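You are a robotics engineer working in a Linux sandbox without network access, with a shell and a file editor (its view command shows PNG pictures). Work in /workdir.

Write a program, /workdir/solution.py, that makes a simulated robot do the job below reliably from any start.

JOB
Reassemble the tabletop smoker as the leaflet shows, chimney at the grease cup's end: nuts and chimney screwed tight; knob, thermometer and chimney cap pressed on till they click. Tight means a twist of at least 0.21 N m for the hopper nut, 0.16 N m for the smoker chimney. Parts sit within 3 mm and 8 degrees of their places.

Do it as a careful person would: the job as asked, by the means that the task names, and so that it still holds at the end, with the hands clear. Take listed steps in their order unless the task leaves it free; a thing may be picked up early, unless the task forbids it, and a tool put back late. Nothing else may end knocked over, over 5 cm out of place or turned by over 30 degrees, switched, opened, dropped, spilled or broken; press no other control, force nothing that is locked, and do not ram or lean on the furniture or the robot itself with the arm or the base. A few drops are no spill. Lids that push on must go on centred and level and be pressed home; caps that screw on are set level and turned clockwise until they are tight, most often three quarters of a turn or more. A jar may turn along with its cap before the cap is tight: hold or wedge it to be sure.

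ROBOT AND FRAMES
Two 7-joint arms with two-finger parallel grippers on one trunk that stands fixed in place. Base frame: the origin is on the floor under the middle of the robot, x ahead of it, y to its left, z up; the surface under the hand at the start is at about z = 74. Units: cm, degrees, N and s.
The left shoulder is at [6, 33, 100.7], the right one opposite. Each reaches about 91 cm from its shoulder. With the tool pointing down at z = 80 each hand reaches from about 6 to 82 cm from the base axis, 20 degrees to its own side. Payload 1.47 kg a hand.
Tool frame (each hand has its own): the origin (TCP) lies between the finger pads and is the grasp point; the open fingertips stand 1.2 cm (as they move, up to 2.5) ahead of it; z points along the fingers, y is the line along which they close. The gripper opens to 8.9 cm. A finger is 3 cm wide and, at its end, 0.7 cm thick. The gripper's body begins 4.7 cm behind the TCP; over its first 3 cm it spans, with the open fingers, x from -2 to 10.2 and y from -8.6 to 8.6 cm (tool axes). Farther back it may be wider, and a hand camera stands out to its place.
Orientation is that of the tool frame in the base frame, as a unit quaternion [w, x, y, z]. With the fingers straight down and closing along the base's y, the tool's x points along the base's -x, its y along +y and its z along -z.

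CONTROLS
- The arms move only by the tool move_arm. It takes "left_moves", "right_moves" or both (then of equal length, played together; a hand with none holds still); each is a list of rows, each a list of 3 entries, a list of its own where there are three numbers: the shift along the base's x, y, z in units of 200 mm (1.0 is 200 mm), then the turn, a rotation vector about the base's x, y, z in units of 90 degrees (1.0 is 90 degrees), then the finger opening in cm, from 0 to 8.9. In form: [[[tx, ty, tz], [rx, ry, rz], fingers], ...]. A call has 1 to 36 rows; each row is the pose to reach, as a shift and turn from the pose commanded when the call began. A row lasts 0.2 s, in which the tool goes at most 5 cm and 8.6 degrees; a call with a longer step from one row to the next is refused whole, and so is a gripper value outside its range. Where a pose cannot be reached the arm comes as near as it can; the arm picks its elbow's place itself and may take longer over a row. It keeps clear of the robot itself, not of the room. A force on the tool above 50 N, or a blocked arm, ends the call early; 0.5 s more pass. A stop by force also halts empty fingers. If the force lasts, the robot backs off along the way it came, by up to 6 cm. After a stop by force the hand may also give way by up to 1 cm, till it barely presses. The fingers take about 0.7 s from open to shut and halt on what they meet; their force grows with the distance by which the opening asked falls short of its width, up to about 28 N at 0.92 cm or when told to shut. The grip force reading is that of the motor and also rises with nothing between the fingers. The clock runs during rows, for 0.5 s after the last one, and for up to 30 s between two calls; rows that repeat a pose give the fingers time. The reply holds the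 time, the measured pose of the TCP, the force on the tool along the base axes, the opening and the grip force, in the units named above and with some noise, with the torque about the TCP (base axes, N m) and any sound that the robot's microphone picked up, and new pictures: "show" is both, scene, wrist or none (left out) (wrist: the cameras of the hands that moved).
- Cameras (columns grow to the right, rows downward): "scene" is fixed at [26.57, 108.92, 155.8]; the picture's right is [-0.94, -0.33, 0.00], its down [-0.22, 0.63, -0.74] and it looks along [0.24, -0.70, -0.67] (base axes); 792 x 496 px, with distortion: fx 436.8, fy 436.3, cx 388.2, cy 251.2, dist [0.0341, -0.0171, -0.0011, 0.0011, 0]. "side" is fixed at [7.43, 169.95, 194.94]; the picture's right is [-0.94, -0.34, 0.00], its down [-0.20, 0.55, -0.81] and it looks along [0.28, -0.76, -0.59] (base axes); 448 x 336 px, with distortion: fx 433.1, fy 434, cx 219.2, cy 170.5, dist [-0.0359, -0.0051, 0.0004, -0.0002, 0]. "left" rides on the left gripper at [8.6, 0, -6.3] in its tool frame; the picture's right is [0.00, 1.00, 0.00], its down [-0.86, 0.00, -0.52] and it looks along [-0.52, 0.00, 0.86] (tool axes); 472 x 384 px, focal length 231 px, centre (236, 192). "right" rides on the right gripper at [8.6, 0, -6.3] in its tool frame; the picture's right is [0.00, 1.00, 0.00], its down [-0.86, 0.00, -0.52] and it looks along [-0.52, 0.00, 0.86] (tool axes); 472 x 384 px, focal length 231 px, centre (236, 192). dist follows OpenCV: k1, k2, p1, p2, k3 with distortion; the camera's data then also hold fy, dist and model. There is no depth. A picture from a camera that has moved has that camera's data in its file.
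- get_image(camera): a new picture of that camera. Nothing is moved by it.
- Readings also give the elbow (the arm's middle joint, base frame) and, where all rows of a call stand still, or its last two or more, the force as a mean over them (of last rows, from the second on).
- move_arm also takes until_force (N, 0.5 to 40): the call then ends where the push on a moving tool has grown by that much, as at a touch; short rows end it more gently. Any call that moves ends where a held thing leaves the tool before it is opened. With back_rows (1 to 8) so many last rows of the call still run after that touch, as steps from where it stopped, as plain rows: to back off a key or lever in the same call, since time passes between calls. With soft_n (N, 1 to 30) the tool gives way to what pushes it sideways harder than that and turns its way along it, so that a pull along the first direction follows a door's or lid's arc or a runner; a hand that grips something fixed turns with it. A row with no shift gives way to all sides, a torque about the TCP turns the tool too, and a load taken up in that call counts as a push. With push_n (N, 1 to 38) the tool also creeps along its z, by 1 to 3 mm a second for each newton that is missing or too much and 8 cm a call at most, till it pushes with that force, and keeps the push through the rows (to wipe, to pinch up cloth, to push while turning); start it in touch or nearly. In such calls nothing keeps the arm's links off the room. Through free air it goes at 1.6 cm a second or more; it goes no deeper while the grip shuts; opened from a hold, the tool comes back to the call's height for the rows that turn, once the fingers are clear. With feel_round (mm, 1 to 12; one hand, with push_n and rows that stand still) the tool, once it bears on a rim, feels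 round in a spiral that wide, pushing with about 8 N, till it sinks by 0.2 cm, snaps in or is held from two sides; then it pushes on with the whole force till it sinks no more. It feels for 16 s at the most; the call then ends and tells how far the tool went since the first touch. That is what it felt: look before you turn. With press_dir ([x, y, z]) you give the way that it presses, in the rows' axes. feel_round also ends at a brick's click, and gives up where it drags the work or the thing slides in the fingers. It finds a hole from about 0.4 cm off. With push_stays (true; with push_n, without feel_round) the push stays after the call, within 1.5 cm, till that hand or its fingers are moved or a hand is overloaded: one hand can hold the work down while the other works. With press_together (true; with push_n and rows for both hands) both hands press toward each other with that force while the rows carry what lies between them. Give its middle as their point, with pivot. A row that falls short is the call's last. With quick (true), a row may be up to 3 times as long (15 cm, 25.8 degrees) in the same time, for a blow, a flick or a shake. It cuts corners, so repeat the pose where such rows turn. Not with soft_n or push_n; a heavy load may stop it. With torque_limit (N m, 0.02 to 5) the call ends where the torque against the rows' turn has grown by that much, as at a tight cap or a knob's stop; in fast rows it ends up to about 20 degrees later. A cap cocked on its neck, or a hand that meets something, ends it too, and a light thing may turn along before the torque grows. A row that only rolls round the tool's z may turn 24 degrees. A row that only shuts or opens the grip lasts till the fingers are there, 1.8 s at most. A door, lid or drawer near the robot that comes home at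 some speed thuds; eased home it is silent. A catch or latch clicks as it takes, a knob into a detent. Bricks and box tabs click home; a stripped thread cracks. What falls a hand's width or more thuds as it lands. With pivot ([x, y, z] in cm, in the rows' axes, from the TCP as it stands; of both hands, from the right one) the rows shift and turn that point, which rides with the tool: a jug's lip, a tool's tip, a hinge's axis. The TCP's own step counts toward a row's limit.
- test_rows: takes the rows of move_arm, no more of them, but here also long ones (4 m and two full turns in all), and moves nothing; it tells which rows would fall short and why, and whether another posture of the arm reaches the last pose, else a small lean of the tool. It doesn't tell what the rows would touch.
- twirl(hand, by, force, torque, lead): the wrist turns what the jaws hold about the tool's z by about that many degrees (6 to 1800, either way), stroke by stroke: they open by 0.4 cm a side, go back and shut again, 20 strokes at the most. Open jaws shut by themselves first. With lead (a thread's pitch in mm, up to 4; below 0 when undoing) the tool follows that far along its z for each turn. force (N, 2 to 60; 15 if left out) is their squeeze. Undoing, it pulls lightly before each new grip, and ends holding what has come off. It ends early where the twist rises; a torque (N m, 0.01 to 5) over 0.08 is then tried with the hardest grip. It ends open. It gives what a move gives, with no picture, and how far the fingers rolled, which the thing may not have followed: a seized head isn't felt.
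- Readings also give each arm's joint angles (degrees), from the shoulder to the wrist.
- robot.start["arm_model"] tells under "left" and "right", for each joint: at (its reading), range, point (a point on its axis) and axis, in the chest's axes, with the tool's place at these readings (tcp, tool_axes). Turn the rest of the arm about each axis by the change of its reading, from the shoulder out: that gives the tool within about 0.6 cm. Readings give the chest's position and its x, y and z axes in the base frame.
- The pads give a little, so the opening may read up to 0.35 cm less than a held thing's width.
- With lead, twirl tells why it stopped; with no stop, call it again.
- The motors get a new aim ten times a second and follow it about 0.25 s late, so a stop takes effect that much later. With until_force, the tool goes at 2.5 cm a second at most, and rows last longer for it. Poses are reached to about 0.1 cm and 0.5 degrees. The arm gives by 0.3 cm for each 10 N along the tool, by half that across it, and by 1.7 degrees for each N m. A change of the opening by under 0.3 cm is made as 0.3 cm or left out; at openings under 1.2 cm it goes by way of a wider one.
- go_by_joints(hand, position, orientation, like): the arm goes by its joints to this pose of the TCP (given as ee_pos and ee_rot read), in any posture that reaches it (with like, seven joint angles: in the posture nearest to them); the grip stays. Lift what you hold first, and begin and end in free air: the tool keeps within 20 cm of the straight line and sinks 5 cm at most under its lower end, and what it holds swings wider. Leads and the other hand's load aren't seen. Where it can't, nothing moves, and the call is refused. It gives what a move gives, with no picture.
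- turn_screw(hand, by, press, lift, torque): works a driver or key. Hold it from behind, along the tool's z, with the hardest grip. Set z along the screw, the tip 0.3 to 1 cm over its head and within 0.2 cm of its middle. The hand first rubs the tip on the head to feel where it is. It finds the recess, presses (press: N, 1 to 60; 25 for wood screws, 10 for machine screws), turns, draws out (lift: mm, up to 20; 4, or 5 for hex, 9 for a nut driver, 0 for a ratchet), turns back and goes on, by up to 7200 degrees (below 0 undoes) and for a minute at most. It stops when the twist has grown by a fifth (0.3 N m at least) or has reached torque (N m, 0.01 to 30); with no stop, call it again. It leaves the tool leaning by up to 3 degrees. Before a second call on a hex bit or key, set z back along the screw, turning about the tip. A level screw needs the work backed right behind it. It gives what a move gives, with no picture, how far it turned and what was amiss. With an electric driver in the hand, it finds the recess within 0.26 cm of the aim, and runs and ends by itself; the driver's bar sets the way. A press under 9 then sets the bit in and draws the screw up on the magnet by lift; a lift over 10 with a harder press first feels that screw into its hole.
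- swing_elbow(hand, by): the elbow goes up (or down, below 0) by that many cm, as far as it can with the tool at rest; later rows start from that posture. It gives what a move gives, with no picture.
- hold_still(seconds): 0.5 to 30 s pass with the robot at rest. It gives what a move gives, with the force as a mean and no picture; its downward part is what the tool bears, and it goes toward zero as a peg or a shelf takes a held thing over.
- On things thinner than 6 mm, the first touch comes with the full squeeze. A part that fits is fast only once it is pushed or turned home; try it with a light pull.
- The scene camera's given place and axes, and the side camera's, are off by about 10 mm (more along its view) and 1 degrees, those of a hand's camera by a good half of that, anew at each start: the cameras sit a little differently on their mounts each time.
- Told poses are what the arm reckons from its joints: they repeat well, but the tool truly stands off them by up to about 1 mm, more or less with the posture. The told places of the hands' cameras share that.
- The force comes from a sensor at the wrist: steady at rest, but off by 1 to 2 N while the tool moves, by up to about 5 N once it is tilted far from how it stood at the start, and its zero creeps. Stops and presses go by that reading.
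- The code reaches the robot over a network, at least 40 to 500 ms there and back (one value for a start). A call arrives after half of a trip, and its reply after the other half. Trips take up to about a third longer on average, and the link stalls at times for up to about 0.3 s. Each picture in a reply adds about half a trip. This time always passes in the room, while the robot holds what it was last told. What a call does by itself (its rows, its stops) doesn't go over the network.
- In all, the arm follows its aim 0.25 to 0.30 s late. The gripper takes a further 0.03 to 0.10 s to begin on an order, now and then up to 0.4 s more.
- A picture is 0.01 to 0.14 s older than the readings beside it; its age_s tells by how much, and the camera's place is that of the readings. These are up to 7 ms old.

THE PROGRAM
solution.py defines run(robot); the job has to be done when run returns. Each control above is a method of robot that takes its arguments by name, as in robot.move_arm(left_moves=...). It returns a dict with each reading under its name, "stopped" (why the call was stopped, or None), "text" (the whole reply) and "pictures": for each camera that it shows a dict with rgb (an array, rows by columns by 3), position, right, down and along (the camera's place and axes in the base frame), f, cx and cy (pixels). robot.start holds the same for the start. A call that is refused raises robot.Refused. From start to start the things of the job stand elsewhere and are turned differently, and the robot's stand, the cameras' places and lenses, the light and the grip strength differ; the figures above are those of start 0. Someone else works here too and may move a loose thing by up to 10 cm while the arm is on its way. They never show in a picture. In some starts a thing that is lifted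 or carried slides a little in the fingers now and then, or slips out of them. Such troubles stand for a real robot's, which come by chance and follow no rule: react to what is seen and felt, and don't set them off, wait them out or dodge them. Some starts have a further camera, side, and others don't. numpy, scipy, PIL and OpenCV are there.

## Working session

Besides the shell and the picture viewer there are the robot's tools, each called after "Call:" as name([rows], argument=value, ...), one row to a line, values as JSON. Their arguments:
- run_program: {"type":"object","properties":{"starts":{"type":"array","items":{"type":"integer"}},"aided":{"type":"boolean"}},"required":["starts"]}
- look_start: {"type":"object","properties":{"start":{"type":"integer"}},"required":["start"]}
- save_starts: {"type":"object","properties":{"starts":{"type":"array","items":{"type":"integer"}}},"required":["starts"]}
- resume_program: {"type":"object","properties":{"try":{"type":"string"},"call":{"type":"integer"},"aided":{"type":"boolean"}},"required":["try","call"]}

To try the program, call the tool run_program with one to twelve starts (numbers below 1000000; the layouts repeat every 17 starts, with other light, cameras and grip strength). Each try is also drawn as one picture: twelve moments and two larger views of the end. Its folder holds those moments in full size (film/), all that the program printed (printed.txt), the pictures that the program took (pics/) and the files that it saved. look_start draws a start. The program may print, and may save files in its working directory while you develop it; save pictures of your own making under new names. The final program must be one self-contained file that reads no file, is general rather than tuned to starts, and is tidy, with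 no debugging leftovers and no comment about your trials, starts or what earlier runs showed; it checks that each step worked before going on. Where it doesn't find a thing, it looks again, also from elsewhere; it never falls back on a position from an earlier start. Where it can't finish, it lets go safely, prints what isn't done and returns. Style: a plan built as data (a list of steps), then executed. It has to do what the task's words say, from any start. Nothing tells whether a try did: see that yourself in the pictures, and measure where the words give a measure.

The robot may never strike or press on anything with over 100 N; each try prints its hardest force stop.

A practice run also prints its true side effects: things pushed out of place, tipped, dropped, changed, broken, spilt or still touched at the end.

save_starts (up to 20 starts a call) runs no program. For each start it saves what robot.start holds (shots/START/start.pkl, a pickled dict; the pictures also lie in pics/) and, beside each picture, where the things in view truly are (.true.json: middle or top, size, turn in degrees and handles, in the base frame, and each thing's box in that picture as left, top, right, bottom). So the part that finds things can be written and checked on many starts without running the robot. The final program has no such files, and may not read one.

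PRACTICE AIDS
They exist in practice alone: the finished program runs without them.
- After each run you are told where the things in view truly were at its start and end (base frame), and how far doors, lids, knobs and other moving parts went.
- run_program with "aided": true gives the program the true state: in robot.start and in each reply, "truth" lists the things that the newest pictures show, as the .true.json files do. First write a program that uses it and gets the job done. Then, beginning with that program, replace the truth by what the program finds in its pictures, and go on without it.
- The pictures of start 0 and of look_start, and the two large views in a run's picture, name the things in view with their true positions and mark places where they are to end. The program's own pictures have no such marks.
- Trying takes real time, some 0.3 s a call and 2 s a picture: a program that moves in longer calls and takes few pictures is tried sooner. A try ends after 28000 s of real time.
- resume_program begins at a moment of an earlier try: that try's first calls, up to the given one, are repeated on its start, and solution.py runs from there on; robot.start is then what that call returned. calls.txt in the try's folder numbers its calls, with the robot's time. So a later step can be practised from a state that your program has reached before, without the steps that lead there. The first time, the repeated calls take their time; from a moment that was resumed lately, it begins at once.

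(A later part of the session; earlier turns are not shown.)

```bash
cd /workdir && cat src/60_plan.py
```

```text
# ---------------------------------------------------------------- room to move

def box_points(low, high, spacing):
    """A grid of points on the faces of a box."""
    lines = [np.linspace(a, b, 1 + int(np.ceil((b - a) / spacing))) for a, b in zip(low, high)]
    points = np.stack(np.meshgrid(*lines), -1).reshape(-1, 3)
    return points[((points == low) | (points == high)).any(1)]


def hand_points(gap):
    """Points on the outside of the fingers, the gripper and its camera, in the tool's frame."""
    tip, side = fingertip(gap), gap / 2
    half = np.concatenate([
        box_points((-1.5, side + 0.4, tip - 2), (1.5, side + 0.7, tip), 0.75),
        box_points((-1.6, side + 0.4, tip - 3.9), (1.6, side + 1.1, tip - 2), 1.1),
        box_points((-1.6, side + 0.3, tip - 7.5), (1.6, side + 4.1, tip - 4.4), 1.7),
        box_points((-2.2, 0, -8), (2.2, 5, -4.7), 1.7),
        box_points((6.8, 0, -9.5), (10.6, 2, -4.7), 1.7),
        box_points((-3.9, 0, -23), (3.9, 5, -8), 3),
        box_points((-5.7, 0, -12), (-3.9, 2.2, -8.1), 2),
        box_points((-6.3, 0, -16), (-3.9, 2, -12.2), 3)])
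    return np.r_[half, half * [1, -1, 1]].astype(np.float32)


def effort(arm, tools, width, slack, rise, relief, own=None):
    """How hard it is to come down from `rise` to each pose, with the fingers wider by `slack`, and to close them to
    `width`; `own` is the relief of the part to be gripped."""
    tilts = np.degrees(np.arccos(np.clip(-tools[..., 2, 2], -1, 1)))
    cost = np.maximum(arm.strain(tools), arm.strain(tools + frame(rise * UP) - np.eye(4)))
    cost += tilts / 20 + 0.25 * (tilts > 6) + 0.3 * arm.parked
    within, body, tip = np.isfinite(cost), hand_points(width + slack), fingertip(width)
    tools = tools[within]
    pad = box_points((-1.5, width / 2 + 0.1, tip), (1.5, width / 2 + 0.6, tip), 0.5)
    depths = relief.depths(tools, np.r_[body, pad, pad * [1, -1, 1]].astype(np.float32))
    blocked = (depths[Relief.EXACT] > -0.1) | (relief.forearm_depth(arm, tools) > 0)
    if own:
        blocked |= own.depths(tools, body)[Relief.EXACT] > 0
    camera = relief.depths(tools, body[np.abs(body[:, 0]) > 2.1])[Relief.NEAR]
    cost[within] += np.where(blocked, np.inf, 3 * ramp(depths[Relief.CLOSE], -0.2, 0.3)
                             + ramp(depths[Relief.NEAR], -0.2, 0.5) + 4 * ramp(camera, -1.5, 0))
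    return cost


def flight(arm, goal, opening, relief, step, angle):
    """Poses that lead the hand and its load over everything on the table, as near above the goal as there is room."""
    body = np.r_[hand_points(arm.gap), hand_points(opening)]
    if arm.load:
        body = np.r_[body, carry(arm.load.hold, arm.load.solid.surface_points(400)[0]).astype(np.float32)]
    path = np.array([arm.pose] + [pose for pose, _ in arm.between([goal], step, angle)])
    apart = np.abs(np.subtract.outer(*[np.arange(len(path))] * 2))
    from_ends = np.linalg.norm(path[:, None, :2, 3] - path[[0, -1], :2, 3], axis=2).min(1)
    floor = TABLE + np.minimum(from_ends, 2.5 if arm.load else 11) - (path[:, 2, :3] @ body.T).min(1)
    for _ in range(3):
        depths = np.maximum(relief.depths(path, body)[Relief.FAR] + 1.5, relief.forearm_depth(arm, path) + 1)
        needs = (path[:, 2, 3] + depths - 2.5 * np.maximum(apart - 1, 0)).max(1)
        path[:, 2, 3] = np.max([path[:, 2, 3], needs, floor], 0)
        path = np.array([arm.within_reach(pose) for pose in path])
    return [path[0]] * 2 * int(path[0][2, 3] > arm.pose[2, 3] + 1) + list(path[1:])


def camera_at(x, y, z, roll, pitch):
    """The tool pose that puts the camera there; with a pitch it looks toward the bearing `roll`."""
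    return frame([x, y, z], tool_axes(roll, pitch - CAMERA_PITCH) @ CAMERA[:3, :3]) @ inverse(CAMERA)


def viewpoint(arms, relief, point, views):
    """An arm and a pose from which its camera looks down at a point, from another side than in these views."""
    aims = np.array(list(itertools.product(range(0, 360, 20), (0, 12, 24, 36, 48), (26, 32, 40))))
    eyes = np.array([point + distance * turn([0, 0, roll]) @ turn([0, -pitch, 0]) @ UP for roll, pitch, distance in aims])
    tools = np.array([camera_at(*eye, roll, pitch) for eye, (roll, pitch, _) in zip(eyes, aims)])
    costs = np.array([effort(arm, tools, WIDE, 0, 0, relief) + 2 * arm.parked for arm in arms]) + (aims[:, 1] + aims[:, 2]) / 8
    costs += sum(6 * ramp(np.linalg.norm(eyes - view.eye, axis=1), 12, 0) for view in views)
    k, n = np.unravel_index(costs.argmin(), costs.shape)
    return arms[k], tools[n] if np.isfinite(costs[k, n]) else None


# ---------------------------------------------------------------- grips

Pinch = namedtuple("Pinch", "width centre tools costs")
Move = namedtuple("Move", "cost arm pinch grip opening goal")
PITCHES = [0] + [k * angle for angle in (8, 14, 20, 25, 30, 35, 40, 46, 52, 58) for k in SIGNS]
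ALL_ROUND, ALONG_X, ALONG_Y = tuple(range(0, 360, 20)), (90, 270), (0, 180)
HOVER, OPEN_BY, LET_GO_BY, SQUEEZE = 6.0, 1.6, 0.7, 1.3


def pinch(width, low, high, yaws=ALL_ROUND, x=0.0, leans=(0,), rest=UPRIGHT, cost=0.0, tilt_cost=0.0):
    """Tool poses in a part's frame whose pads hold the stretch from low to high; at yaw 0 they close along y."""
    pad = box_points((-1.5, 0, fingertip(width) - 3.5), (1.5, 0, fingertip(width)), 0.1)
    tools, costs = [], []
    for pitch in PITCHES:
        points = pad @ tool_axes(0, pitch).T
        height = low - points[:, 2].min()
        tool = frame([-points[points[:, 2] + height < high, 0].mean(), 0, height], tool_axes(0, pitch))
        for yaw, lean in itertools.product(yaws, leans):
            leaning = frame((high - width / 2) * UP, turn([lean, 0, 0])) @ at(z=width / 2 - high)
            tools.append(inverse(rest) @ at(x, yaw=yaw) @ leaning @ tool)
            costs.append(cost + tilt_cost * np.hypot(pitch, lean))
    return Pinch(width, carry(inverse(rest), [x, 0, (low + high) / 2]), np.array(tools), np.array(costs))


GRIPS = {
    "knob": [pinch(2.95, 0.35, 1.8)],
    "fan": [pinch(2.0, 3.2, 5.6, ALONG_Y), pinch(5.55, 3.2, 5.6, ALONG_X, cost=1.5)],
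    "motor": [pinch(4.0, 2.15, 4.3, ALONG_X), pinch(3.8, 2.3, 4.5, ALONG_Y, cost=0.5)],
    "auger": [pinch(2.48, low, 1.25, ALONG_Y, x, cost=abs(x) / 3 + low + 0.7) for x in (0, -1.1, 1.1, -2.2, 2.2) for low in (-0.7, -0.3)],
    "hopper": [pinch(0.28, 6.7, 9.1, ALONG_X, x) for x in (5.35, -5.35)],
    "nut": [pinch(2.9, 0.3, 1.45)],
    "guard": [pinch(0.39, 0.65, 2.4, ALONG_X), pinch(3.2, 0.65, 2.4, ALONG_Y, cost=2)],
    "cover": [pinch(2.33, 1.15, 2.9)],
    "cup": [pinch(4.35, 3.0, 4.8)],
    "pot": [pinch(5.58, 1.6, 3.6)],
    "plate": [pinch(1.0, 2.3, 3.9)],
    "baffle": [pinch(0.39, 5.1, 6.25, ALONG_Y), pinch(4.0, 5.1, 6.25, ALONG_X, cost=2)],
    "pan": [pinch(0.39, 0.55, 1.8, ALONG_Y), pinch(6.0, 0.55, 1.8, ALONG_X, cost=2)],
    "grate": [pinch(0.39, 0.7, 2.4, ALONG_X), pinch(3.4, 0.7, 2.4, ALONG_Y, cost=2)],
    "hood": [pinch(1.36, 8.4, 10.66, ALONG_Y, leans=PITCHES, tilt_cost=0.18)],
    "thermometer": [pinch(4.2, 2.7, 3.7)],
    "chimney": [pinch(3.6, 4.0, 6.5)],
    "cap": [pinch(1.97, 1.3, 2.36)],
}
# The flanks by which a fallen part can be held at any angle: their distance, the stretch of height that they span,
# the ways of closing on them, half their breadth, and how far they lie off the part's middle.
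Flanks = namedtuple("Flanks", "width low high yaws breadth aside", defaults=(ALL_ROUND, 0.0, 0.0))
FLANKS = {
    "knob": [Flanks(2.95, 0.1, 1.5)],
    "fan": [Flanks(5.55, 0.6, 5.0, ALONG_X, 0.8)],
    "motor": [Flanks(4.62, 0.1, 1.7, ALONG_X, 2.0), Flanks(5.02, 0.1, 1.7, ALONG_Y, 1.8)],
    "nut": [Flanks(2.9, 0.4, 1.4)],
    "guard": [Flanks(7.45, 0.0, 0.3, ALONG_Y, 1.2)],
    "cup": [Flanks(4.35, 0.5, 4.5)],
    "pot": [Flanks(5.58, 0.3, 3.4)],
    "plate": [Flanks(4.86, 0.0, 0.32)],
    "baffle": [Flanks(4.0, 5.1, 6.2, ALONG_X, 0.1)] + [Flanks(0.2, 0.4, 4.0, ALONG_Y, 5.5, k * 4.86) for k in SIGNS],
    "thermometer": [Flanks(4.2, 2.8, 3.6)],
    "chimney": [Flanks(3.6, 1.0, 6.3)],
    "cap": [Flanks(5.22, 0.0, 0.12), Flanks(1.97, 1.4, 2.3)],
}


def swivel(flanks, pose):
    """Tool poses, at any angle about the closing axis, that come from above to the flanks of a part at this pose."""
    width, low, high, yaws, breadth, aside = flanks
    centre = np.array([0, aside, (low + high) / 2])
    marks = np.mgrid[-breadth:breadth + 0.01:0.2, 0:1, low:high + 0.01:0.1].reshape(3, -1).T - centre * UP
    tips = np.array([[x, 0, z] for x in np.arange(-2, 2.1, 0.5) for z in np.r_[-4:-1.5, -1.2:1.3:0.4]])
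    tools, costs = [], []
    for pitch in range(-180, 180, 10):
        axes = tool_axes(0, pitch)
        spots = marks @ axes - tips[:, None]
        held = ((np.abs(spots[..., 0]) < 1.3) & (spots[..., 2] < -0.2) & (spots[..., 2] > -3.4)).sum(1)
        share = np.minimum(held / min(len(marks), 20 + 50 * breadth), 1)
        for yaw in yaws:
            first = frame(centre) @ at(yaw=yaw) @ frame([0, 0, 0], axes)
            if (pose @ first)[2, 2] < -0.4 and abs((pose @ first)[2, 1]) < 0.33:
                tools += [first @ frame(tip - fingertip(width) * UP) for tip in tips[share > 0.55]]
                costs += list(4 * (1 - share[share > 0.55]) + np.linalg.norm(tips[share > 0.55], axis=1) / 4)
    return Pinch(width, centre, np.array(tools).reshape(-1, 4, 4), np.array(costs))


class Router:
    """Chooses the arm and the grip for a part, and a place on the table to change them."""

    def __init__(self, scene, arms, thing):
        self.scene, self.arms, self.thing = scene, arms, thing
        self.relief, self.lying = Relief(scene.blockers(thing)), tilt_of(thing.plain_pose) > 70
        swivels = [swivel(flanks, thing.plain_pose) for flanks in FLANKS.get(thing.kind, []) if self.lying and not thing.holder]
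        self.hands = list(itertools.product(arms, GRIPS[thing.kind] + swivels))
        if thing.holder:
            self.hands.append((thing.holder, thing.pinch._replace(tools=thing.grip[None], costs=np.zeros(1))))
        self.columns = [(arm, grips, tool) for arm, grips in self.hands for tool in grips.tools]
        self.slacks = np.full(len(self.columns), OPEN_BY)
        self.costs = np.concatenate([grips.costs for _, grips in self.hands])

    def efforts(self, poses, slack, rise, own=None):
        """One row for each pose of the part, one column for each arm and grip."""
        return np.concatenate([effort(arm, np.array(poses)[:, None] @ grips.tools, grips.width, slack, rise, self.relief, own)
                               for arm, grips in self.hands], 1)

    def taking(self):
        """For each column what it costs to get the part into the hand; the fingers open less where room is short."""
        thing = self.thing
        if thing.holder:
            return np.r_[np.full(len(self.columns) - 1, np.inf), 0]
        own = Relief([(thing.solid, thing.pose)])
        wide, narrow = (self.efforts([thing.plain_pose], slack, HOVER, own)[0] for slack in (OPEN_BY, LET_GO_BY))
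        self.slacks = np.where(wide < narrow + 2, OPEN_BY, LET_GO_BY)
        costs = np.minimum(wide, narrow + 2)
        tools = np.concatenate([grips.tools for _, grips in self.hands])
        for failed in thing.shunned:
            apart = np.linalg.norm((tools - failed)[:, :3] * [3, 3, 3, 1], axis=(1, 2))
            costs += 4 * ramp(apart, 3, 0)
        return costs

    def cheapest(self, costs, goals):
        row, column = np.unravel_index(costs.argmin(), costs.shape)
        return self.move(costs[row, column], column, goals[row])

    def move(self, cost, column, goal):
        arm, grips, tool = self.columns[column]
        return Move(cost, arm, grips, tool, grips.width + self.slacks[column], goal)

    def spots(self, rest):
        """Free places on the table for the part, in this way of resting."""
        radius = np.linalg.norm(carry(rest, self.thing.solid.vertices)[:, :2], axis=1).max()
        free = (self.relief.maps[Relief.EXACT] <= TABLE).reshape(self.relief.size).astype(np.uint8)
        corners = (self.scene.table - WORKSPACE[0]) / Relief.CELL
        free &= cv2.fillPoly(np.zeros_like(free), [corners[:, ::-1].astype(np.int32)], 1)
        room = cv2.distanceTransform(free, cv2.DIST_L2, 5)[::8, ::8] * Relief.CELL - radius
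        cells = np.argwhere(room > min(1.5, room.max() - 0.1))
        places = WORKSPACE[0] + 8 * Relief.CELL * cells
        reach = np.array([np.linalg.norm(places - arm.shoulder[:2], axis=1) for arm in self.arms])
        order = np.argsort(np.abs(reach - 48).min(0) / 4 + reach.max(0) / 6 - np.minimum(room[tuple(cells.T)], 7))
        chosen = []
        for place in places[order]:
            if len(chosen) < 14 and all(length(place - other) > 7 for other in chosen):
                chosen.append(place)
        return np.array([at(*place, self.scene.level, yaw) @ rest for place in chosen
                         for yaw in range(0, 360, 20 if self.thing.kind != "hood" else 30)])

    def distances(self, spots):
        return np.linalg.norm(spots[:, :2, 3] - self.thing.pose[:2, 3], axis=1) / 40

    def righting(self):
        """The move that turns a fallen part upright, or else on its side, and puts it on a free spot."""
        solid, taking, options = self.thing.solid, self.taking() + self.costs, []
        pitches = np.arange(-60, 61, 10)
        puts = np.array([frame([0, 0, 0], tool_axes(0, pitch)) for pitch in pitches])
        columns = np.flatnonzero(np.isfinite(taking))
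        if not len(columns):
            return Move(np.inf, *[None] * 5)
        poses = puts[:, None] @ np.linalg.inv([self.columns[k][2] for k in columns])
        lowest = (poses[..., 2, :3] @ solid.vertices.T).min(-1) + poses[..., 2, 3]
        room = (puts[:, 2, :3] @ hand_points(self.columns[columns[0]][1].width).T).min(1)[:, None] - lowest
        tilts = np.degrees(np.arccos(np.clip(poses[..., 2, 2], -1, 1)))
        steady = tilts < 0.75 * tipping_angle(solid)
        costs = taking[columns] + np.where(steady, 2 * (tilts > 3) + tilts / 10, 12 + np.abs(tilts - 89) / 4)
        costs += np.where(room > 0.2, 2 * ramp(room, 0.6, 0.2) + np.abs(pitches[:, None]) / 20, np.inf)
        for k, n in zip(*np.unravel_index(np.argsort(costs, None)[:12], costs.shape)):
            arm, grips, tool = self.columns[columns[n]]
            spots = self.spots(resting(solid, at(yaw=180 - bearing(poses[k, n, :3, 2])) @ poses[k, n]))
            total = costs[k, n] + self.distances(spots) + effort(arm, spots @ tool, grips.width, OPEN_BY, HOVER, self.relief)
            if not steady[k, n]:
                again = np.array([frame(spot[:3, 3] * [1, 1, 0] + (TABLE + 4) * UP, tool_axes(bearing(-spot[:3, 2]), 55)) for spot in spots])
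                total += np.min([effort(other, again, grips.width, OPEN_BY, HOVER, self.relief) for other in self.arms], 0)
            options.append(self.move(total.min(), columns[n], spots[total.argmin()]))
        return min(options, key=score_of)

    def aside(self):
        """The move that puts the part on a free spot within easy reach."""
        if self.lying:
            return self.righting()
        spots = self.spots(RESTS[self.thing.kind][0][0])
        return self.cheapest(self.taking() + self.efforts(spots, OPEN_BY, HOVER), spots)

    def route(self, goals, rise):
        """The move to one of the goals, or else to a spot on the table from which they are reached."""
        if self.lying:
            return self.righting()
        taking, putting = self.taking(), self.efforts(goals, LET_GO_BY, rise) + self.costs
        move = self.cheapest(taking + putting, goals)
        if move.cost > 6:
            spots = self.spots(RESTS[self.thing.kind][0][0])
            there = self.efforts(spots, OPEN_BY, HOVER)
            onward = (there + putting.min(0)).min(1)
            move = min(move, self.cheapest(taking + there + (onward + self.distances(spots) + 4)[:, None], spots), key=score_of)
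        return move

    def poke(self):
        """The arm and the pose in which shut fingertips touch the middle of the part's top."""
        top = self.thing.solid.vertices[:, 2].max()
        tools = self.thing.plain_pose @ pinch(0, top, top + 0.15).tools
        costs = np.array([effort(arm, tools, 0, 0, HOVER, self.relief) for arm in self.arms])
        if np.isinf(costs.min()):
            raise Trouble(f"no arm can press on the {self.thing.kind}")
        k, n = np.unravel_index(costs.argmin(), costs.shape)
        return self.arms[k], tools[n]

    def stroke(self):
        """The arm, the pose from which it turns the part clockwise, and the angle for which it has room."""
        grips, options = GRIPS[self.thing.kind][0], []
        turns = np.array([at(*self.thing.pose[:3, 3], yaw=-angle) for angle in range(0, 360, 10)])
        tools = turns[:, None] @ grips.tools[::len(ALL_ROUND)]
        for arm in self.arms:
            worst = costs = effort(arm, tools, grips.width, LET_GO_BY, 3, self.relief)
            for count in range(1, 19):
                worst = np.maximum(worst, np.roll(costs, -count, 0))
                if count > 3:
                    best = np.unravel_index(worst.argmin(), worst.shape)
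                    options.append((worst[best] + 40 / (count - 1), arm, tools[best], 10 * (count - 1)))
        cost, *choice = min(options, key=score_of)
        if np.isinf(cost):
            raise Trouble(f"no arm can turn the {self.thing.kind}")
        return choice
```

```bash
cd /workdir && cat src/70_job.py
```

```text
# ---------------------------------------------------------------- the plan
# Each step seats a part on its host. The part goes straight down from `rise` over its seat and has found its way in
# when it stops less than `slack` above it. `click` marks a press fit.

Thread = namedtuple("Thread", "pitch turns torque")
Step = namedtuple("Step", "kind host seat rise slack click thread", defaults=(0.25, False, None))
PLAN = [
    Step("knob", "smoker", at(28.3, -7.3, 7.0), 2.2, 0.6, click=True),
    Step("fan", "smoker", at(28.3, 8.2, 7.0), 2.3),
    Step("motor", "smoker", at(28.3, 0, 7.0), 2.1),
    Step("auger", "smoker", at(19.5, 0, 5.9), 3.0),
    Step("hopper", "smoker", at(19.5, 0, 7.4), 3.4),
    Step("nut", "smoker", at(19.5, 9.2, 14.45), 2.9, 1.2, thread=Thread(0.125, 6, 0.21)),
    Step("nut", "smoker", at(19.5, -9.2, 14.45), 2.9, 1.2, thread=Thread(0.125, 6, 0.21)),
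    Step("guard", "hopper", at(z=6.1), 4.0),
    Step("cover", "hopper", at(z=8.6), 1.8),
    Step("cup", "smoker", at(-16.8, 0, 2.8), 2.9),
    Step("pot", "smoker", at(z=3.0), 2.0),
    Step("plate", "pot", at(z=0.4), 4.3),
    Step("baffle", "smoker", at(z=3.0), 5.0),
    Step("pan", "smoker", at(z=9.6), 5.0),
    Step("grate", "smoker", at(6.37, 0, 11.6), 3.0),
    Step("grate", "smoker", at(-6.37, 0, 11.6), 3.0),
    Step("hood", "smoker", at(0, 0, 12.8, 180), 4.0),
    Step("thermometer", "hood", at(-8.8, 1.2, 4.2), 4.0, 2.2, click=True),
    Step("chimney", "hood", at(9.2, -1.2, 6.6), 2.5, 0.95, thread=Thread(0.18, 3, 0.16)),
    Step("cap", "chimney", at(z=7.1), 2.5, 0.9, click=True),
]

# Where the left arm's camera looks from: x, y, z, roll and pitch. The right arm's views mirror them.
FIRST_VIEWS = [(38, 62, 107, 130, 5), (40, 38, 107, 160, 20), (42, 12, 107, 90, 5), (60, 2, 109, 145, -8),
               (63, 18, 107, 230, -5), (72, 16, 107, 170, -22), (72, 36, 107, 190, -15), (66, 60, 107, 200, -15)]
TOUCHES = [0.18 * heading(a) for a in range(0, 360, 90)] + [0.35 * heading(a) for a in range(45, 405, 45)]
SLIDES = np.arange(0, 1.6, 0.3)
ATTEMPTS = 7


class Hands:
    """The two arms at work over the table: moving, looking, taking and putting."""

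    def __init__(self, robot):
        self.scene = Scene()
        self.arms = [Arm(robot, side) for side in ("left", "right")]

    # ---- moving and looking

    def fly(self, arm, goal, opening=None):
        """Bring the hand to a pose, or as near above it as there is room, with the other arm out of the way."""
        for other in self.arms:
            if other is not arm and not other.parked:
                self.park(other)
        self.travel(arm, goal, opening)

    def park(self, arm):
        self.travel(arm, frame([32, arm.sign * 58, 104], tool_axes(180 + arm.sign * 20)))
        arm.parked = True

    def travel(self, arm, goal, opening=None):
        step, angle = (2.8, 6.0) if arm.load else (6.0, 14.0)
        relief, opening = Relief(self.scene.blockers()), arm.opening if opening is None or arm.load else opening
        if opening > arm.opening:
            depth = relief.depths(arm.pose[None], hand_points(opening))[Relief.NEAR, 0] + 0.5
            if depth > 0:
                arm.rise(depth)
        for attempt in range(3):
            path = flight(arm, goal, max(opening, arm.gap) if arm.load else opening, relief, step, angle)
            arrived = arm.move(path, opening, step=1.5 * step, angle=1.2 * angle, quick=not arm.load)
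            self.check_load(arm)
            if arm.reply["stopped"]:
                raise Trouble(f"the {arm.side} hand was {arm.reply['stopped']}")
            arm.raise_elbow()
            if arrived:
                return
            LOG.note("SHORTFALL", arm.side, (path[-1][:3, 3] - arm.pose[:3, 3]).round(1), turn_between(arm.pose, path[-1]).round(), arm.joints)
            if attempt == 1 and not arm.load:
                arm.rise(6)
                arm.straighten()
        raise Trouble(f"the {arm.side} arm does not reach that far")

    def check_load(self, arm):
        thing = arm.load
        if thing and arm.gap - arm.opening < min(0.5, thing.pinch.width / 2):
            thing.pose = arm.pose @ thing.hold
            thing.pose[2, 3] = self.scene.level
            thing.holder, thing.lost, arm.load = None, True, None
            raise Trouble(f"the {thing.kind} slipped out of the fingers")

    def look(self, arm):
        arm.stay(2, show="wrist")
        self.check_load(arm)
        return View(arm)

    def approach(self, arm, hover):
        """Go to a pose by way of one that has the camera above it; gives the pictures from both."""
        aside = unit(hover[:3, 0] * [1, 1, 0])
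        self.fly(arm, arm.within_reach(shifted(hover, 3 * UP - 6 * aside)), WIDE)
        first = self.look(arm)
        self.fly(arm, hover)
        if arm.load:
            self.come_down(arm, hover)
        return [first, self.look(arm)]

    def come_down(self, arm, tool, opening=None):
        """Go straight down to a pose through what should be free air; tells whether it was."""
        above = shifted(tool, max(arm.pose[2, 3] - tool[2, 3], 0) * UP)
        if opening is not None or not close_to(arm.pose, above, 0.3, 2):
            arm.move([above], opening, step=1.0, angle=4, rest=3)
        arm.move([tool], step=0.45, until_force=7)
        self.check_load(arm)
        return close_to(arm.pose, tool, 0.35, 4)

    def look_over(self, views, low, high, count):
        """Add pictures of the places, within the bounds, that the given pictures show worst."""
        tried = []
        for _ in range(count):
            tried.append(self.scene.blind_spot(views, low, high, tried))
            arm, tool = viewpoint(self.arms, Relief(self.scene.blockers()), tried[-1], views)
            if tool is not None:
                with contextlib.suppress(Trouble):
                    self.fly(arm, tool, WIDE)
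                    views.append(self.look(arm))

    def survey(self):
        """Calibrate the cameras and find the smoker and its parts."""
        scene, views = self.scene, []
        for arm in self.arms:
            for x, y, z, roll, pitch in FIRST_VIEWS:
                with contextlib.suppress(Trouble):
                    self.fly(arm, arm.within_reach(camera_at(x, arm.sign * y, z, arm.sign * roll, pitch)))
                    views.append(self.look(arm))
            own = [view for view in views if view.arm is arm]
            arm.mount = mount_from_features(own)
            for view in own:
                view.update()
            arm.wood = wood_tone(own)
        for looks in (5, 5, 0):
            if scene.survey(views) or not looks:
                break
            self.look_over(views, scene.table.min(0), scene.table.max(0), looks)
        scene.adjust(views, self.arms)
        LOG.keep("survey", self, None, views)

    def relocate(self, thing):
        """Find a lost thing: round about its last place, then all over the table."""
        views, table, last = [], self.scene.table, thing.middle
        close, near = ((last[:2] - reach, last[:2] + reach) for reach in thing.solid.radius + np.array([9, 20]))
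        whole = table.min(0) - 4, table.max(0) + 4
        for bounds, looks, least in ((close, 3, 0.46), (near, 4, 0.37), (whole, 10, 0.37), (near, 3, 0.26)):
            self.look_over(views, *bounds, looks)
            LOG.keep("relocate", self, thing, views)
            if bounds is close:
                self.scene.review(views, last, 6 + thing.solid.radius)
            if self.scene.find_again(thing, views, *bounds, least):
                return
        raise Trouble(f"the {thing.kind} is not to be found")

    # ---- taking and putting

    def take(self, thing, move):
        """Grip a thing and lift it, unless it lies so far from where it was that the move has to be planned anew."""
        arm, width, planned = move.arm, move.pinch.width, thing.plain_pose @ move.grip
        LOG.note("take", thing.kind, arm.side, "tilt %.0f cost %.1f" % (length(lean_of(planned)), move.cost))
        views = self.approach(arm, shifted(planned, HOVER * UP))
        LOG.keep("take", self, thing, views)
        thing.lost = True
        if not self.scene.refine(thing, views):
            raise Trouble(f"the {thing.kind} is not where it was")
        tool = thing.plain_pose @ move.grip
        if not close_to(tool, planned, 1.0, 8):
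            thing.lost = False
            return
        thing.shunned.append(move.grip)
        if not self.come_down(arm, tool, move.opening):
            raise Trouble(f"the fingers met something on their way down to the {thing.kind}")
        arm.stay(1, width - SQUEEZE)
        view = self.look(arm)
        LOG.note("gap %.2f of %.2f" % (arm.gap, width), "force", arm.force)
        if not max(width - 0.3, width / 2) < arm.gap < width + 0.3:
            arm.stay(2, move.opening)
            raise Trouble(f"the fingers did not close on the {thing.kind}")
        thing.lost, thing.askew, thing.holder, arm.load = False, False, arm, thing
        thing.pinch, thing.spin, thing.grip = move.pinch, inverse(thing.plain_pose) @ thing.pose, move.grip
        thing.seen, thing.slid = self.in_hand(view, thing.hold)[0], False
        LOG.keep("grip", self, thing, [view])
        lifted = arm.rise(2.0, step=0.4, until_force=15)
        self.check_load(arm)
        if not lifted:
            self.let_go(arm)
            thing.askew = True
            raise Trouble(f"the {thing.kind} is caught on something")
        thing.shunned.pop()

    def in_hand(self, view, hold, slide=0.0):
        """The held thing's pose in the tool's frame, fitted from that much lower, and how well the picture shows it.
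        A large thing may also swing in the fingers."""
        thing, pose, closing = view.arm.load, shifted(view.tool @ hold, -slide * UP), view.tool[:3, 1]
        level = unit(np.cross(closing, UP))
        swing = (5, 6, 0.3) if thing.kind == "hood" else (0, 3 * (thing.solid.radius > 4.5), 0)
        lever = pose[:3, 3] - carry(pose @ inverse(thing.spin), thing.pinch.centre)
        freedom = spread((0.06, 0.03, 0.1), swing, np.array([level, closing, np.cross(level, closing)]).T, lever)
        for _ in range(2):
            pose, edges = fit(thing.solid, pose, [view], freedom, self.scene.blockers())
        return inverse(view.tool) @ pose, edges

    def follow_slide(self, thing, views):
        """Allow for a slide or a swing in the fingers, where the pictures clearly show one."""
        fits = [[self.in_hand(view, thing.seen, slide) for slide in SLIDES] for view in views]
        gains = np.array([[edges - row[0][1] for _, edges in row] for row in fits])
        best = (np.maximum(gains[-1], gains.sum(0)) - 0.1 * (SLIDES > 0) - 0.03 * SLIDES).argmax()
        changes = [row[best][0] @ inverse(thing.seen) for row in fits]
        centre = carry(inverse(thing.grip), thing.pinch.centre)
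        shift, swing = carry(changes[-1], centre) - centre, min((turn_vector(change[:3, :3]) for change in changes), key=length)
        LOG.note("SLIDE", thing.kind, best, shift.round(2), swing.round(1), "%.2f" % fits[-1][0][1], gains.round(2).tolist() if gains.max() > 0.05 else "")
        slid = length(shift) > 0.25
        change = frame(centre + shift * slid, turn(swing * (length(swing) > 2))) @ frame(-centre)
        thing.grip, thing.seen, thing.slid = thing.grip @ inverse(change), change @ thing.seen, thing.slid or slid

    def lower(self, arm, tool):
        """Go down to a pose until the load bears on something; gives how far above the pose that is."""
        heights = np.arange(arm.pose[2, 3] - tool[2, 3], -0.7, -0.14)
        arm.move([shifted(tool, height * UP) for height in [*heights, -0.7]], until_force=4)
        self.check_load(arm)
        return arm.pose[2, 3] - tool[2, 3]

    def let_go(self, arm):
        thing = arm.load
        thing.pose, thing.holder, arm.load = arm.pose @ thing.hold, None, None
        arm.stay(2, arm.gap + LET_GO_BY)
        arm.rise(2.5, step=0.8)

    def set_down(self, thing, spot):
        """Put the held thing on the table."""
        arm = thing.holder
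        self.follow_slide(thing, self.approach(arm, shifted(spot @ thing.grip, 3 * UP)))
        self.come_down(arm, shifted(spot @ thing.grip, 2 * UP))
        short = self.lower(arm, spot @ thing.grip)
        LOG.note("DOWN", thing.kind, "short %.2f" % short, "tilt %.0f" % length(lean_of(arm.pose)), spot[:2, 3])
        self.let_go(arm)
        thing.pose = spot @ thing.spin if not 3 < tilt_of(spot) < 70 else at(*spot[:2, 3], self.scene.level, yaw_of(spot))
        thing.fallen |= tilt_of(spot) > 3

    def free_hands(self):
        """Put down whatever is held, on a free spot if one can be reached, and lift the hands clear."""
        for arm in self.arms:
            move = arm.load and Router(self.scene, self.arms, arm.load).aside()
            if move and np.isfinite(move.cost):
                with contextlib.suppress(Trouble):
                    self.set_down(arm.load, move.goal)
            if arm.load:
                arm.load.lost = True
                arm.rise(-25, step=0.3, until_force=4)
                self.let_go(arm)
            if arm.gap > arm.opening + 0.3:
                arm.stay(2, arm.gap + LET_GO_BY)
            if not arm.parked and arm.pose[2, 3] < TABLE + 32:
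                arm.rise(HOVER, step=1.0)


class Job(Hands):
    """The steps of the assembly."""

    def assign(self):
        """The smoker, and a part for each step of the plan; a part that was not seen starts out as lost."""
        spare, parts = list(self.scene.things), []
        for kind in ["smoker"] + [step.kind for step in PLAN]:
            found = [thing for thing in spare if thing.kind == kind]
            if found:
                spare.remove(found[0])
            elif kind == "smoker":
                raise Trouble("the smoker is not to be found")
            else:
                found = [Thing(kind, at(*self.scene.table.mean(0), TABLE))]
                found[0].lost = True
                self.scene.things += found
            parts.append(found[0])
        return parts[1:]

    def persist(self, action):
        """Try an action until it works."""
        for attempts_left in range(ATTEMPTS)[::-1]:
            try:
                return action()
            except Trouble as trouble:
                LOG.note("TROUBLE", trouble)
                if not attempts_left:
                    raise
                print(f"Trying again: {trouble}.")
                self.free_hands()

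    def deliver(self, thing, choose):
        """Move a part as `choose` picks it from a router, until it is in the hand with a move that can be made."""
        for _ in range(5):
            if thing.lost:
                self.relocate(thing)
            if thing.seated:
                return None
            move = choose(Router(self.scene, self.arms, thing))
            if np.isinf(move.cost):
                self.make_room(thing)
            elif thing.holder:
                return move
            else:
                self.take(thing, move)
        raise Trouble(f"no arm gets a hold of the {thing.kind}")

    def make_room(self, thing):
        """Move a loose part that keeps the fingers from this one; if there is none, have another look at it."""
        if thing.holder:
            raise Trouble(f"the {thing.kind} cannot be taken on with this grip")
        loose = [other for other in self.scene.standing(thing) if other.kind in GRIPS and not other.seated]
        for other in sorted(loose, key=lambda other: length(other.middle - thing.middle) - other.solid.radius)[:3]:
            without = Scene()
            without.things = self.scene.standing(other)
            if np.isfinite(Router(without, self.arms, thing).taking().min()) and np.isfinite(Router(self.scene, self.arms, other).aside().cost):
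                if np.isinf(Router(self.scene, self.arms, thing).taking().min()):
                    return self.bring_forward(other)
        thing.lost = True

    def clear_way(self, parts):
        """Bring forward the parts that the growing smoker would put out of reach."""
        future, poses = Scene(), {"smoker": self.scene.all("smoker")[0].pose}
        future.things, hemmed_in = list(self.scene.things), []
        for step, thing in zip(PLAN, parts):
            if not thing.lost and Router(future, self.arms, thing).taking().min() > 9:
                hemmed_in += [thing] * int(Router(self.scene, self.arms, thing).taking().min() < 20)
            poses[step.kind] = poses[step.host] @ step.seat
            future.things[future.things.index(thing)] = Thing(step.kind, poses[step.kind])
        LOG.note("HEMMED", [t.kind for t in hemmed_in])
        return hemmed_in

    def bring_forward(self, thing):
        self.set_down(thing, self.deliver(thing, Router.aside).goal)

    def install(self, step, thing):
        host = self.scene.all(step.host)[0]
        period = 20 if step.kind in ROUND else RESTS[step.kind][0][1]
        for _ in range(6):
            goals = [host.pose @ step.seat @ at(yaw=angle) for angle in range(0, 360, period)]
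            move = self.deliver(thing, lambda router: router.route(goals, step.rise))
            if move is None:
                break
            if any(move.goal is goal for goal in goals):
                self.seat(thing, step, host, inverse(host.pose) @ move.goal)
            else:
                self.set_down(thing, move.goal)
        else:
            raise Trouble(f"the {step.kind} does not get to its place")
        seat = host.pose @ step.seat
        if step.click:
            self.press(thing, seat)
        if step.thread:
            self.screw(thing, seat, step.thread)
        thing.pose[2, 3] = seat[2, 3]

    def seat(self, thing, step, host, place):
        """Put the held part in its place on the host, and see that it lies there."""
        arm, fastened = thing.holder, step.click or step.thread
        thing.bound_for = None if fastened else host.pose @ place @ thing.spin
        for other in self.arms:
            other.clicked = False
        for _ in range(2):
            views = self.approach(arm, shifted(host.pose @ place @ thing.grip, step.rise * UP))
            LOG.keep("seat", self, thing, views, host)
            self.follow_slide(thing, views)
            blockers = self.scene.blockers(host) + [(thing.solid, view.tool @ thing.hold) for view in views]
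            before = host.pose @ place
            host.pose, edges = fit(host.solid, host.pose, views, spread((0.12, 0.12, 0.02), (0, 0, 0.3)), blockers, 6)
            LOG.note("HOST", host.kind, "edges %.2f" % edges, ((host.pose @ place)[:3, 3] - before[:3, 3]).round(2), "tilt %.0f" % length(lean_of(arm.pose)))
            self.come_down(arm, shifted(host.pose @ place @ thing.grip, step.rise * UP), arm.opening)
            if self.settle(thing, host.pose @ place, step.slack):
                break
            arm.rise(step.rise, step=0.6)
        else:
            thing.shunned.append(thing.grip)
            raise Trouble(f"the {thing.kind} does not go into its place")
        self.let_go(arm)
        if fastened:
            thing.seated = True
        else:
            thing.pose = thing.bound_for = host.pose @ place @ thing.spin
            self.inspect(thing, arm)

    def settle(self, thing, seat, slack):
        """Lower the load to its seat and feel for the way in where it bears on a rim; tells whether it went in."""
        arm = thing.holder

        def short():
            return (arm.pose @ inverse(thing.grip))[2, 3] - seat[2, 3]

        def is_in():
            return short() < slack + 0.25 * thing.slid

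        def touch(offset):
            tool = shifted(seat @ thing.grip, offset)
            arm.move([shifted(arm.aim, 0.3 * UP), shifted(tool, (short() + 0.3) * UP)], rest=1)
            self.lower(arm, tool)
            LOG.note("TOUCH", offset[:2].round(2), "%.2f" % short())
            return is_in()

        def look_again():
            view = self.look(arm)
            LOG.keep("touch", self, thing, [view])
            self.follow_slide(thing, [view])

        def touch_about():
            any(map(touch, TOUCHES))

        def feel_round():
            if not touch(0 * UP):
                arm.stay(2, push_n=8, feel_round=3.5, press_dir=[0, 0, -1])
                self.check_load(arm)

        self.lower(arm, seat @ thing.grip)
        LOG.note("SEAT", thing.kind, "short %.2f" % short(), arm.force)
        for search in (look_again, *((feel_round, touch_about) if thing.kind in ROUND else (touch_about, feel_round))):
            if not is_in():
                search()
                LOG.note("SEARCH", thing.kind, search.__name__, "short %.2f" % short(), ((arm.pose @ inverse(thing.grip))[:2, 3] - seat[:2, 3]).round(2))
        return is_in()

    def inspect(self, thing, arm):
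        """Look whether a part that has been let go lies in its seat; if that is not plain, it counts as lost."""
        views = self.approach(arm, shifted(arm.pose, (HOVER - 2.5) * UP))
        LOG.keep("check", self, thing, views)
        guess = self.scene.in_seat(thing, views)
        thing.seated, thing.lost = guess.score > 0.38, guess.score <= 0.38
        if thing.seated:
            thing.pose = guess.pose

    def press(self, thing, seat):
        """Press a part home with the shut fingertips until it clicks."""
        arm, tool = Router(self.scene, self.arms, thing).poke()
        for force in (30, 36, 40):
            if any(other.clicked for other in self.arms):
                return
            self.fly(arm, shifted(tool, 2 * UP), 0)
            self.come_down(arm, shifted(tool, 0.6 * UP))
            arm.move([shifted(tool, (seat[2, 3] - thing.pose[2, 3] - 1.7) * UP)], step=0.12, until_force=force)
            LOG.note("PRESS", thing.kind, force, arm.clicked, "%.2f" % (arm.pose[2, 3] - tool[2, 3] + thing.pose[2, 3] - seat[2, 3]))
            arm.move([shifted(tool, 2 * UP)], step=1.0)
        if not arm.clicked:
            thing.seated, thing.askew = False, True
            raise Trouble(f"the {thing.kind} does not click")

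    def screw(self, thing, seat, thread):
        """Turn a part clockwise, stroke by stroke, until it is tight."""
        arm, start, span = Router(self.scene, self.arms, thing).stroke()
        width, axis, margins = GRIPS[thing.kind][0].width, thing.pose[:3, 3].copy(), [0.02, 0.04, 0.06]
        LOG.note("SCREW", thing.kind, arm.side, "span", span, "tilt %.0f" % length(lean_of(start)), "high %.2f" % (axis[2] - seat[2, 3]))

        def grip(angle, sink=0.0):
            return shifted(turned_about(start, axis, -angle), thing.pose[:3, 3] - axis - sink * UP)

        self.fly(arm, shifted(start, 3 * UP), width + OPEN_BY)
        if not self.come_down(arm, start, width + LET_GO_BY):
            raise Trouble(f"the fingers met something on their way down to the {thing.kind}")
        arm.stay(3)
        idle_force, idle_torque, angle = arm.force, arm.torque, 0.0
        for count in range(int(600 * thread.turns / span) + 4):
            back = [grip(a) for a in np.linspace(angle, 0, 2 + int(angle / 22))]
            arm.move(back, width + LET_GO_BY, width - SQUEEZE, angle=24, rest=2, quick=True)
            if abs(arm.gap - width) > 0.3:
                arm.stay(2, width + LET_GO_BY)
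                thing.seated, thing.lost = False, True
                raise Trouble(f"the fingers did not close on the {thing.kind}")
            first_roll, angles = arm.roll, np.linspace(0, span, 1 + int(np.ceil(span / 12)))[1:]
            free = arm.move([grip(a, 0.03 + thread.pitch * a / 360) for a in angles], angle=24, quick=True, torque_limit=0.14)
            LOG.note("STROKE", count, free, "%.0f" % (first_roll - arm.roll), (arm.force - idle_force).round(1), "%.2f" % (arm.torque - idle_torque)[2], "z %.2f" % (thing.pose[2, 3] - seat[2, 3]), (thing.pose[:2, 3] - axis[:2]).round(2))
            thing.pose[:2, 3] += np.clip(0.007 * (arm.force - idle_force)[:2], -0.04, 0.04)
            for _ in range(0 if free else 5):
                arm.move([turned_about(arm.aim, thing.pose[:3, 3], -2.5)], rest=2)
                lever = (arm.pose[:3, 3] - thing.pose[:3, 3]) / 100
                twist = (arm.torque - idle_torque + np.cross(lever, arm.force - idle_force))[2]
                LOG.note("CREEP", "%.2f" % twist)
                if twist > thread.torque + margins[-1]:
                    arm.stay(2, width + LET_GO_BY)
                    arm.rise(2.5, step=0.8)
                    return
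            if not free and twist > thread.torque / 2 and len(margins) > 1:
                margins.pop()
            angle = first_roll - arm.roll
            thing.pose[2, 3] = max(thing.pose[2, 3] - thread.pitch * angle / 360, seat[2, 3])
        arm.stay(2, width + LET_GO_BY)
        raise Trouble(f"the {thing.kind} does not get tight")


def run(robot):
    job, done = Job(robot), 0
    try:
        job.survey()
        parts = job.assign()
        for thing in job.clear_way(parts):
            job.persist(lambda: job.bring_forward(thing))
        for step, thing in zip(PLAN, parts):
            job.persist(lambda: job.install(step, thing))
            done += 1
        print("The smoker is assembled.")
    except (Trouble, robot.Refused) as trouble:
        print(f"Stopped: {trouble}. Not fitted: {', '.join(step.kind for step in PLAN[done:])}.")
    for action in (job.free_hands, *[lambda arm=arm: job.park(arm) for arm in job.arms]):
        with contextlib.suppress(Trouble, robot.Refused):
            action()
```

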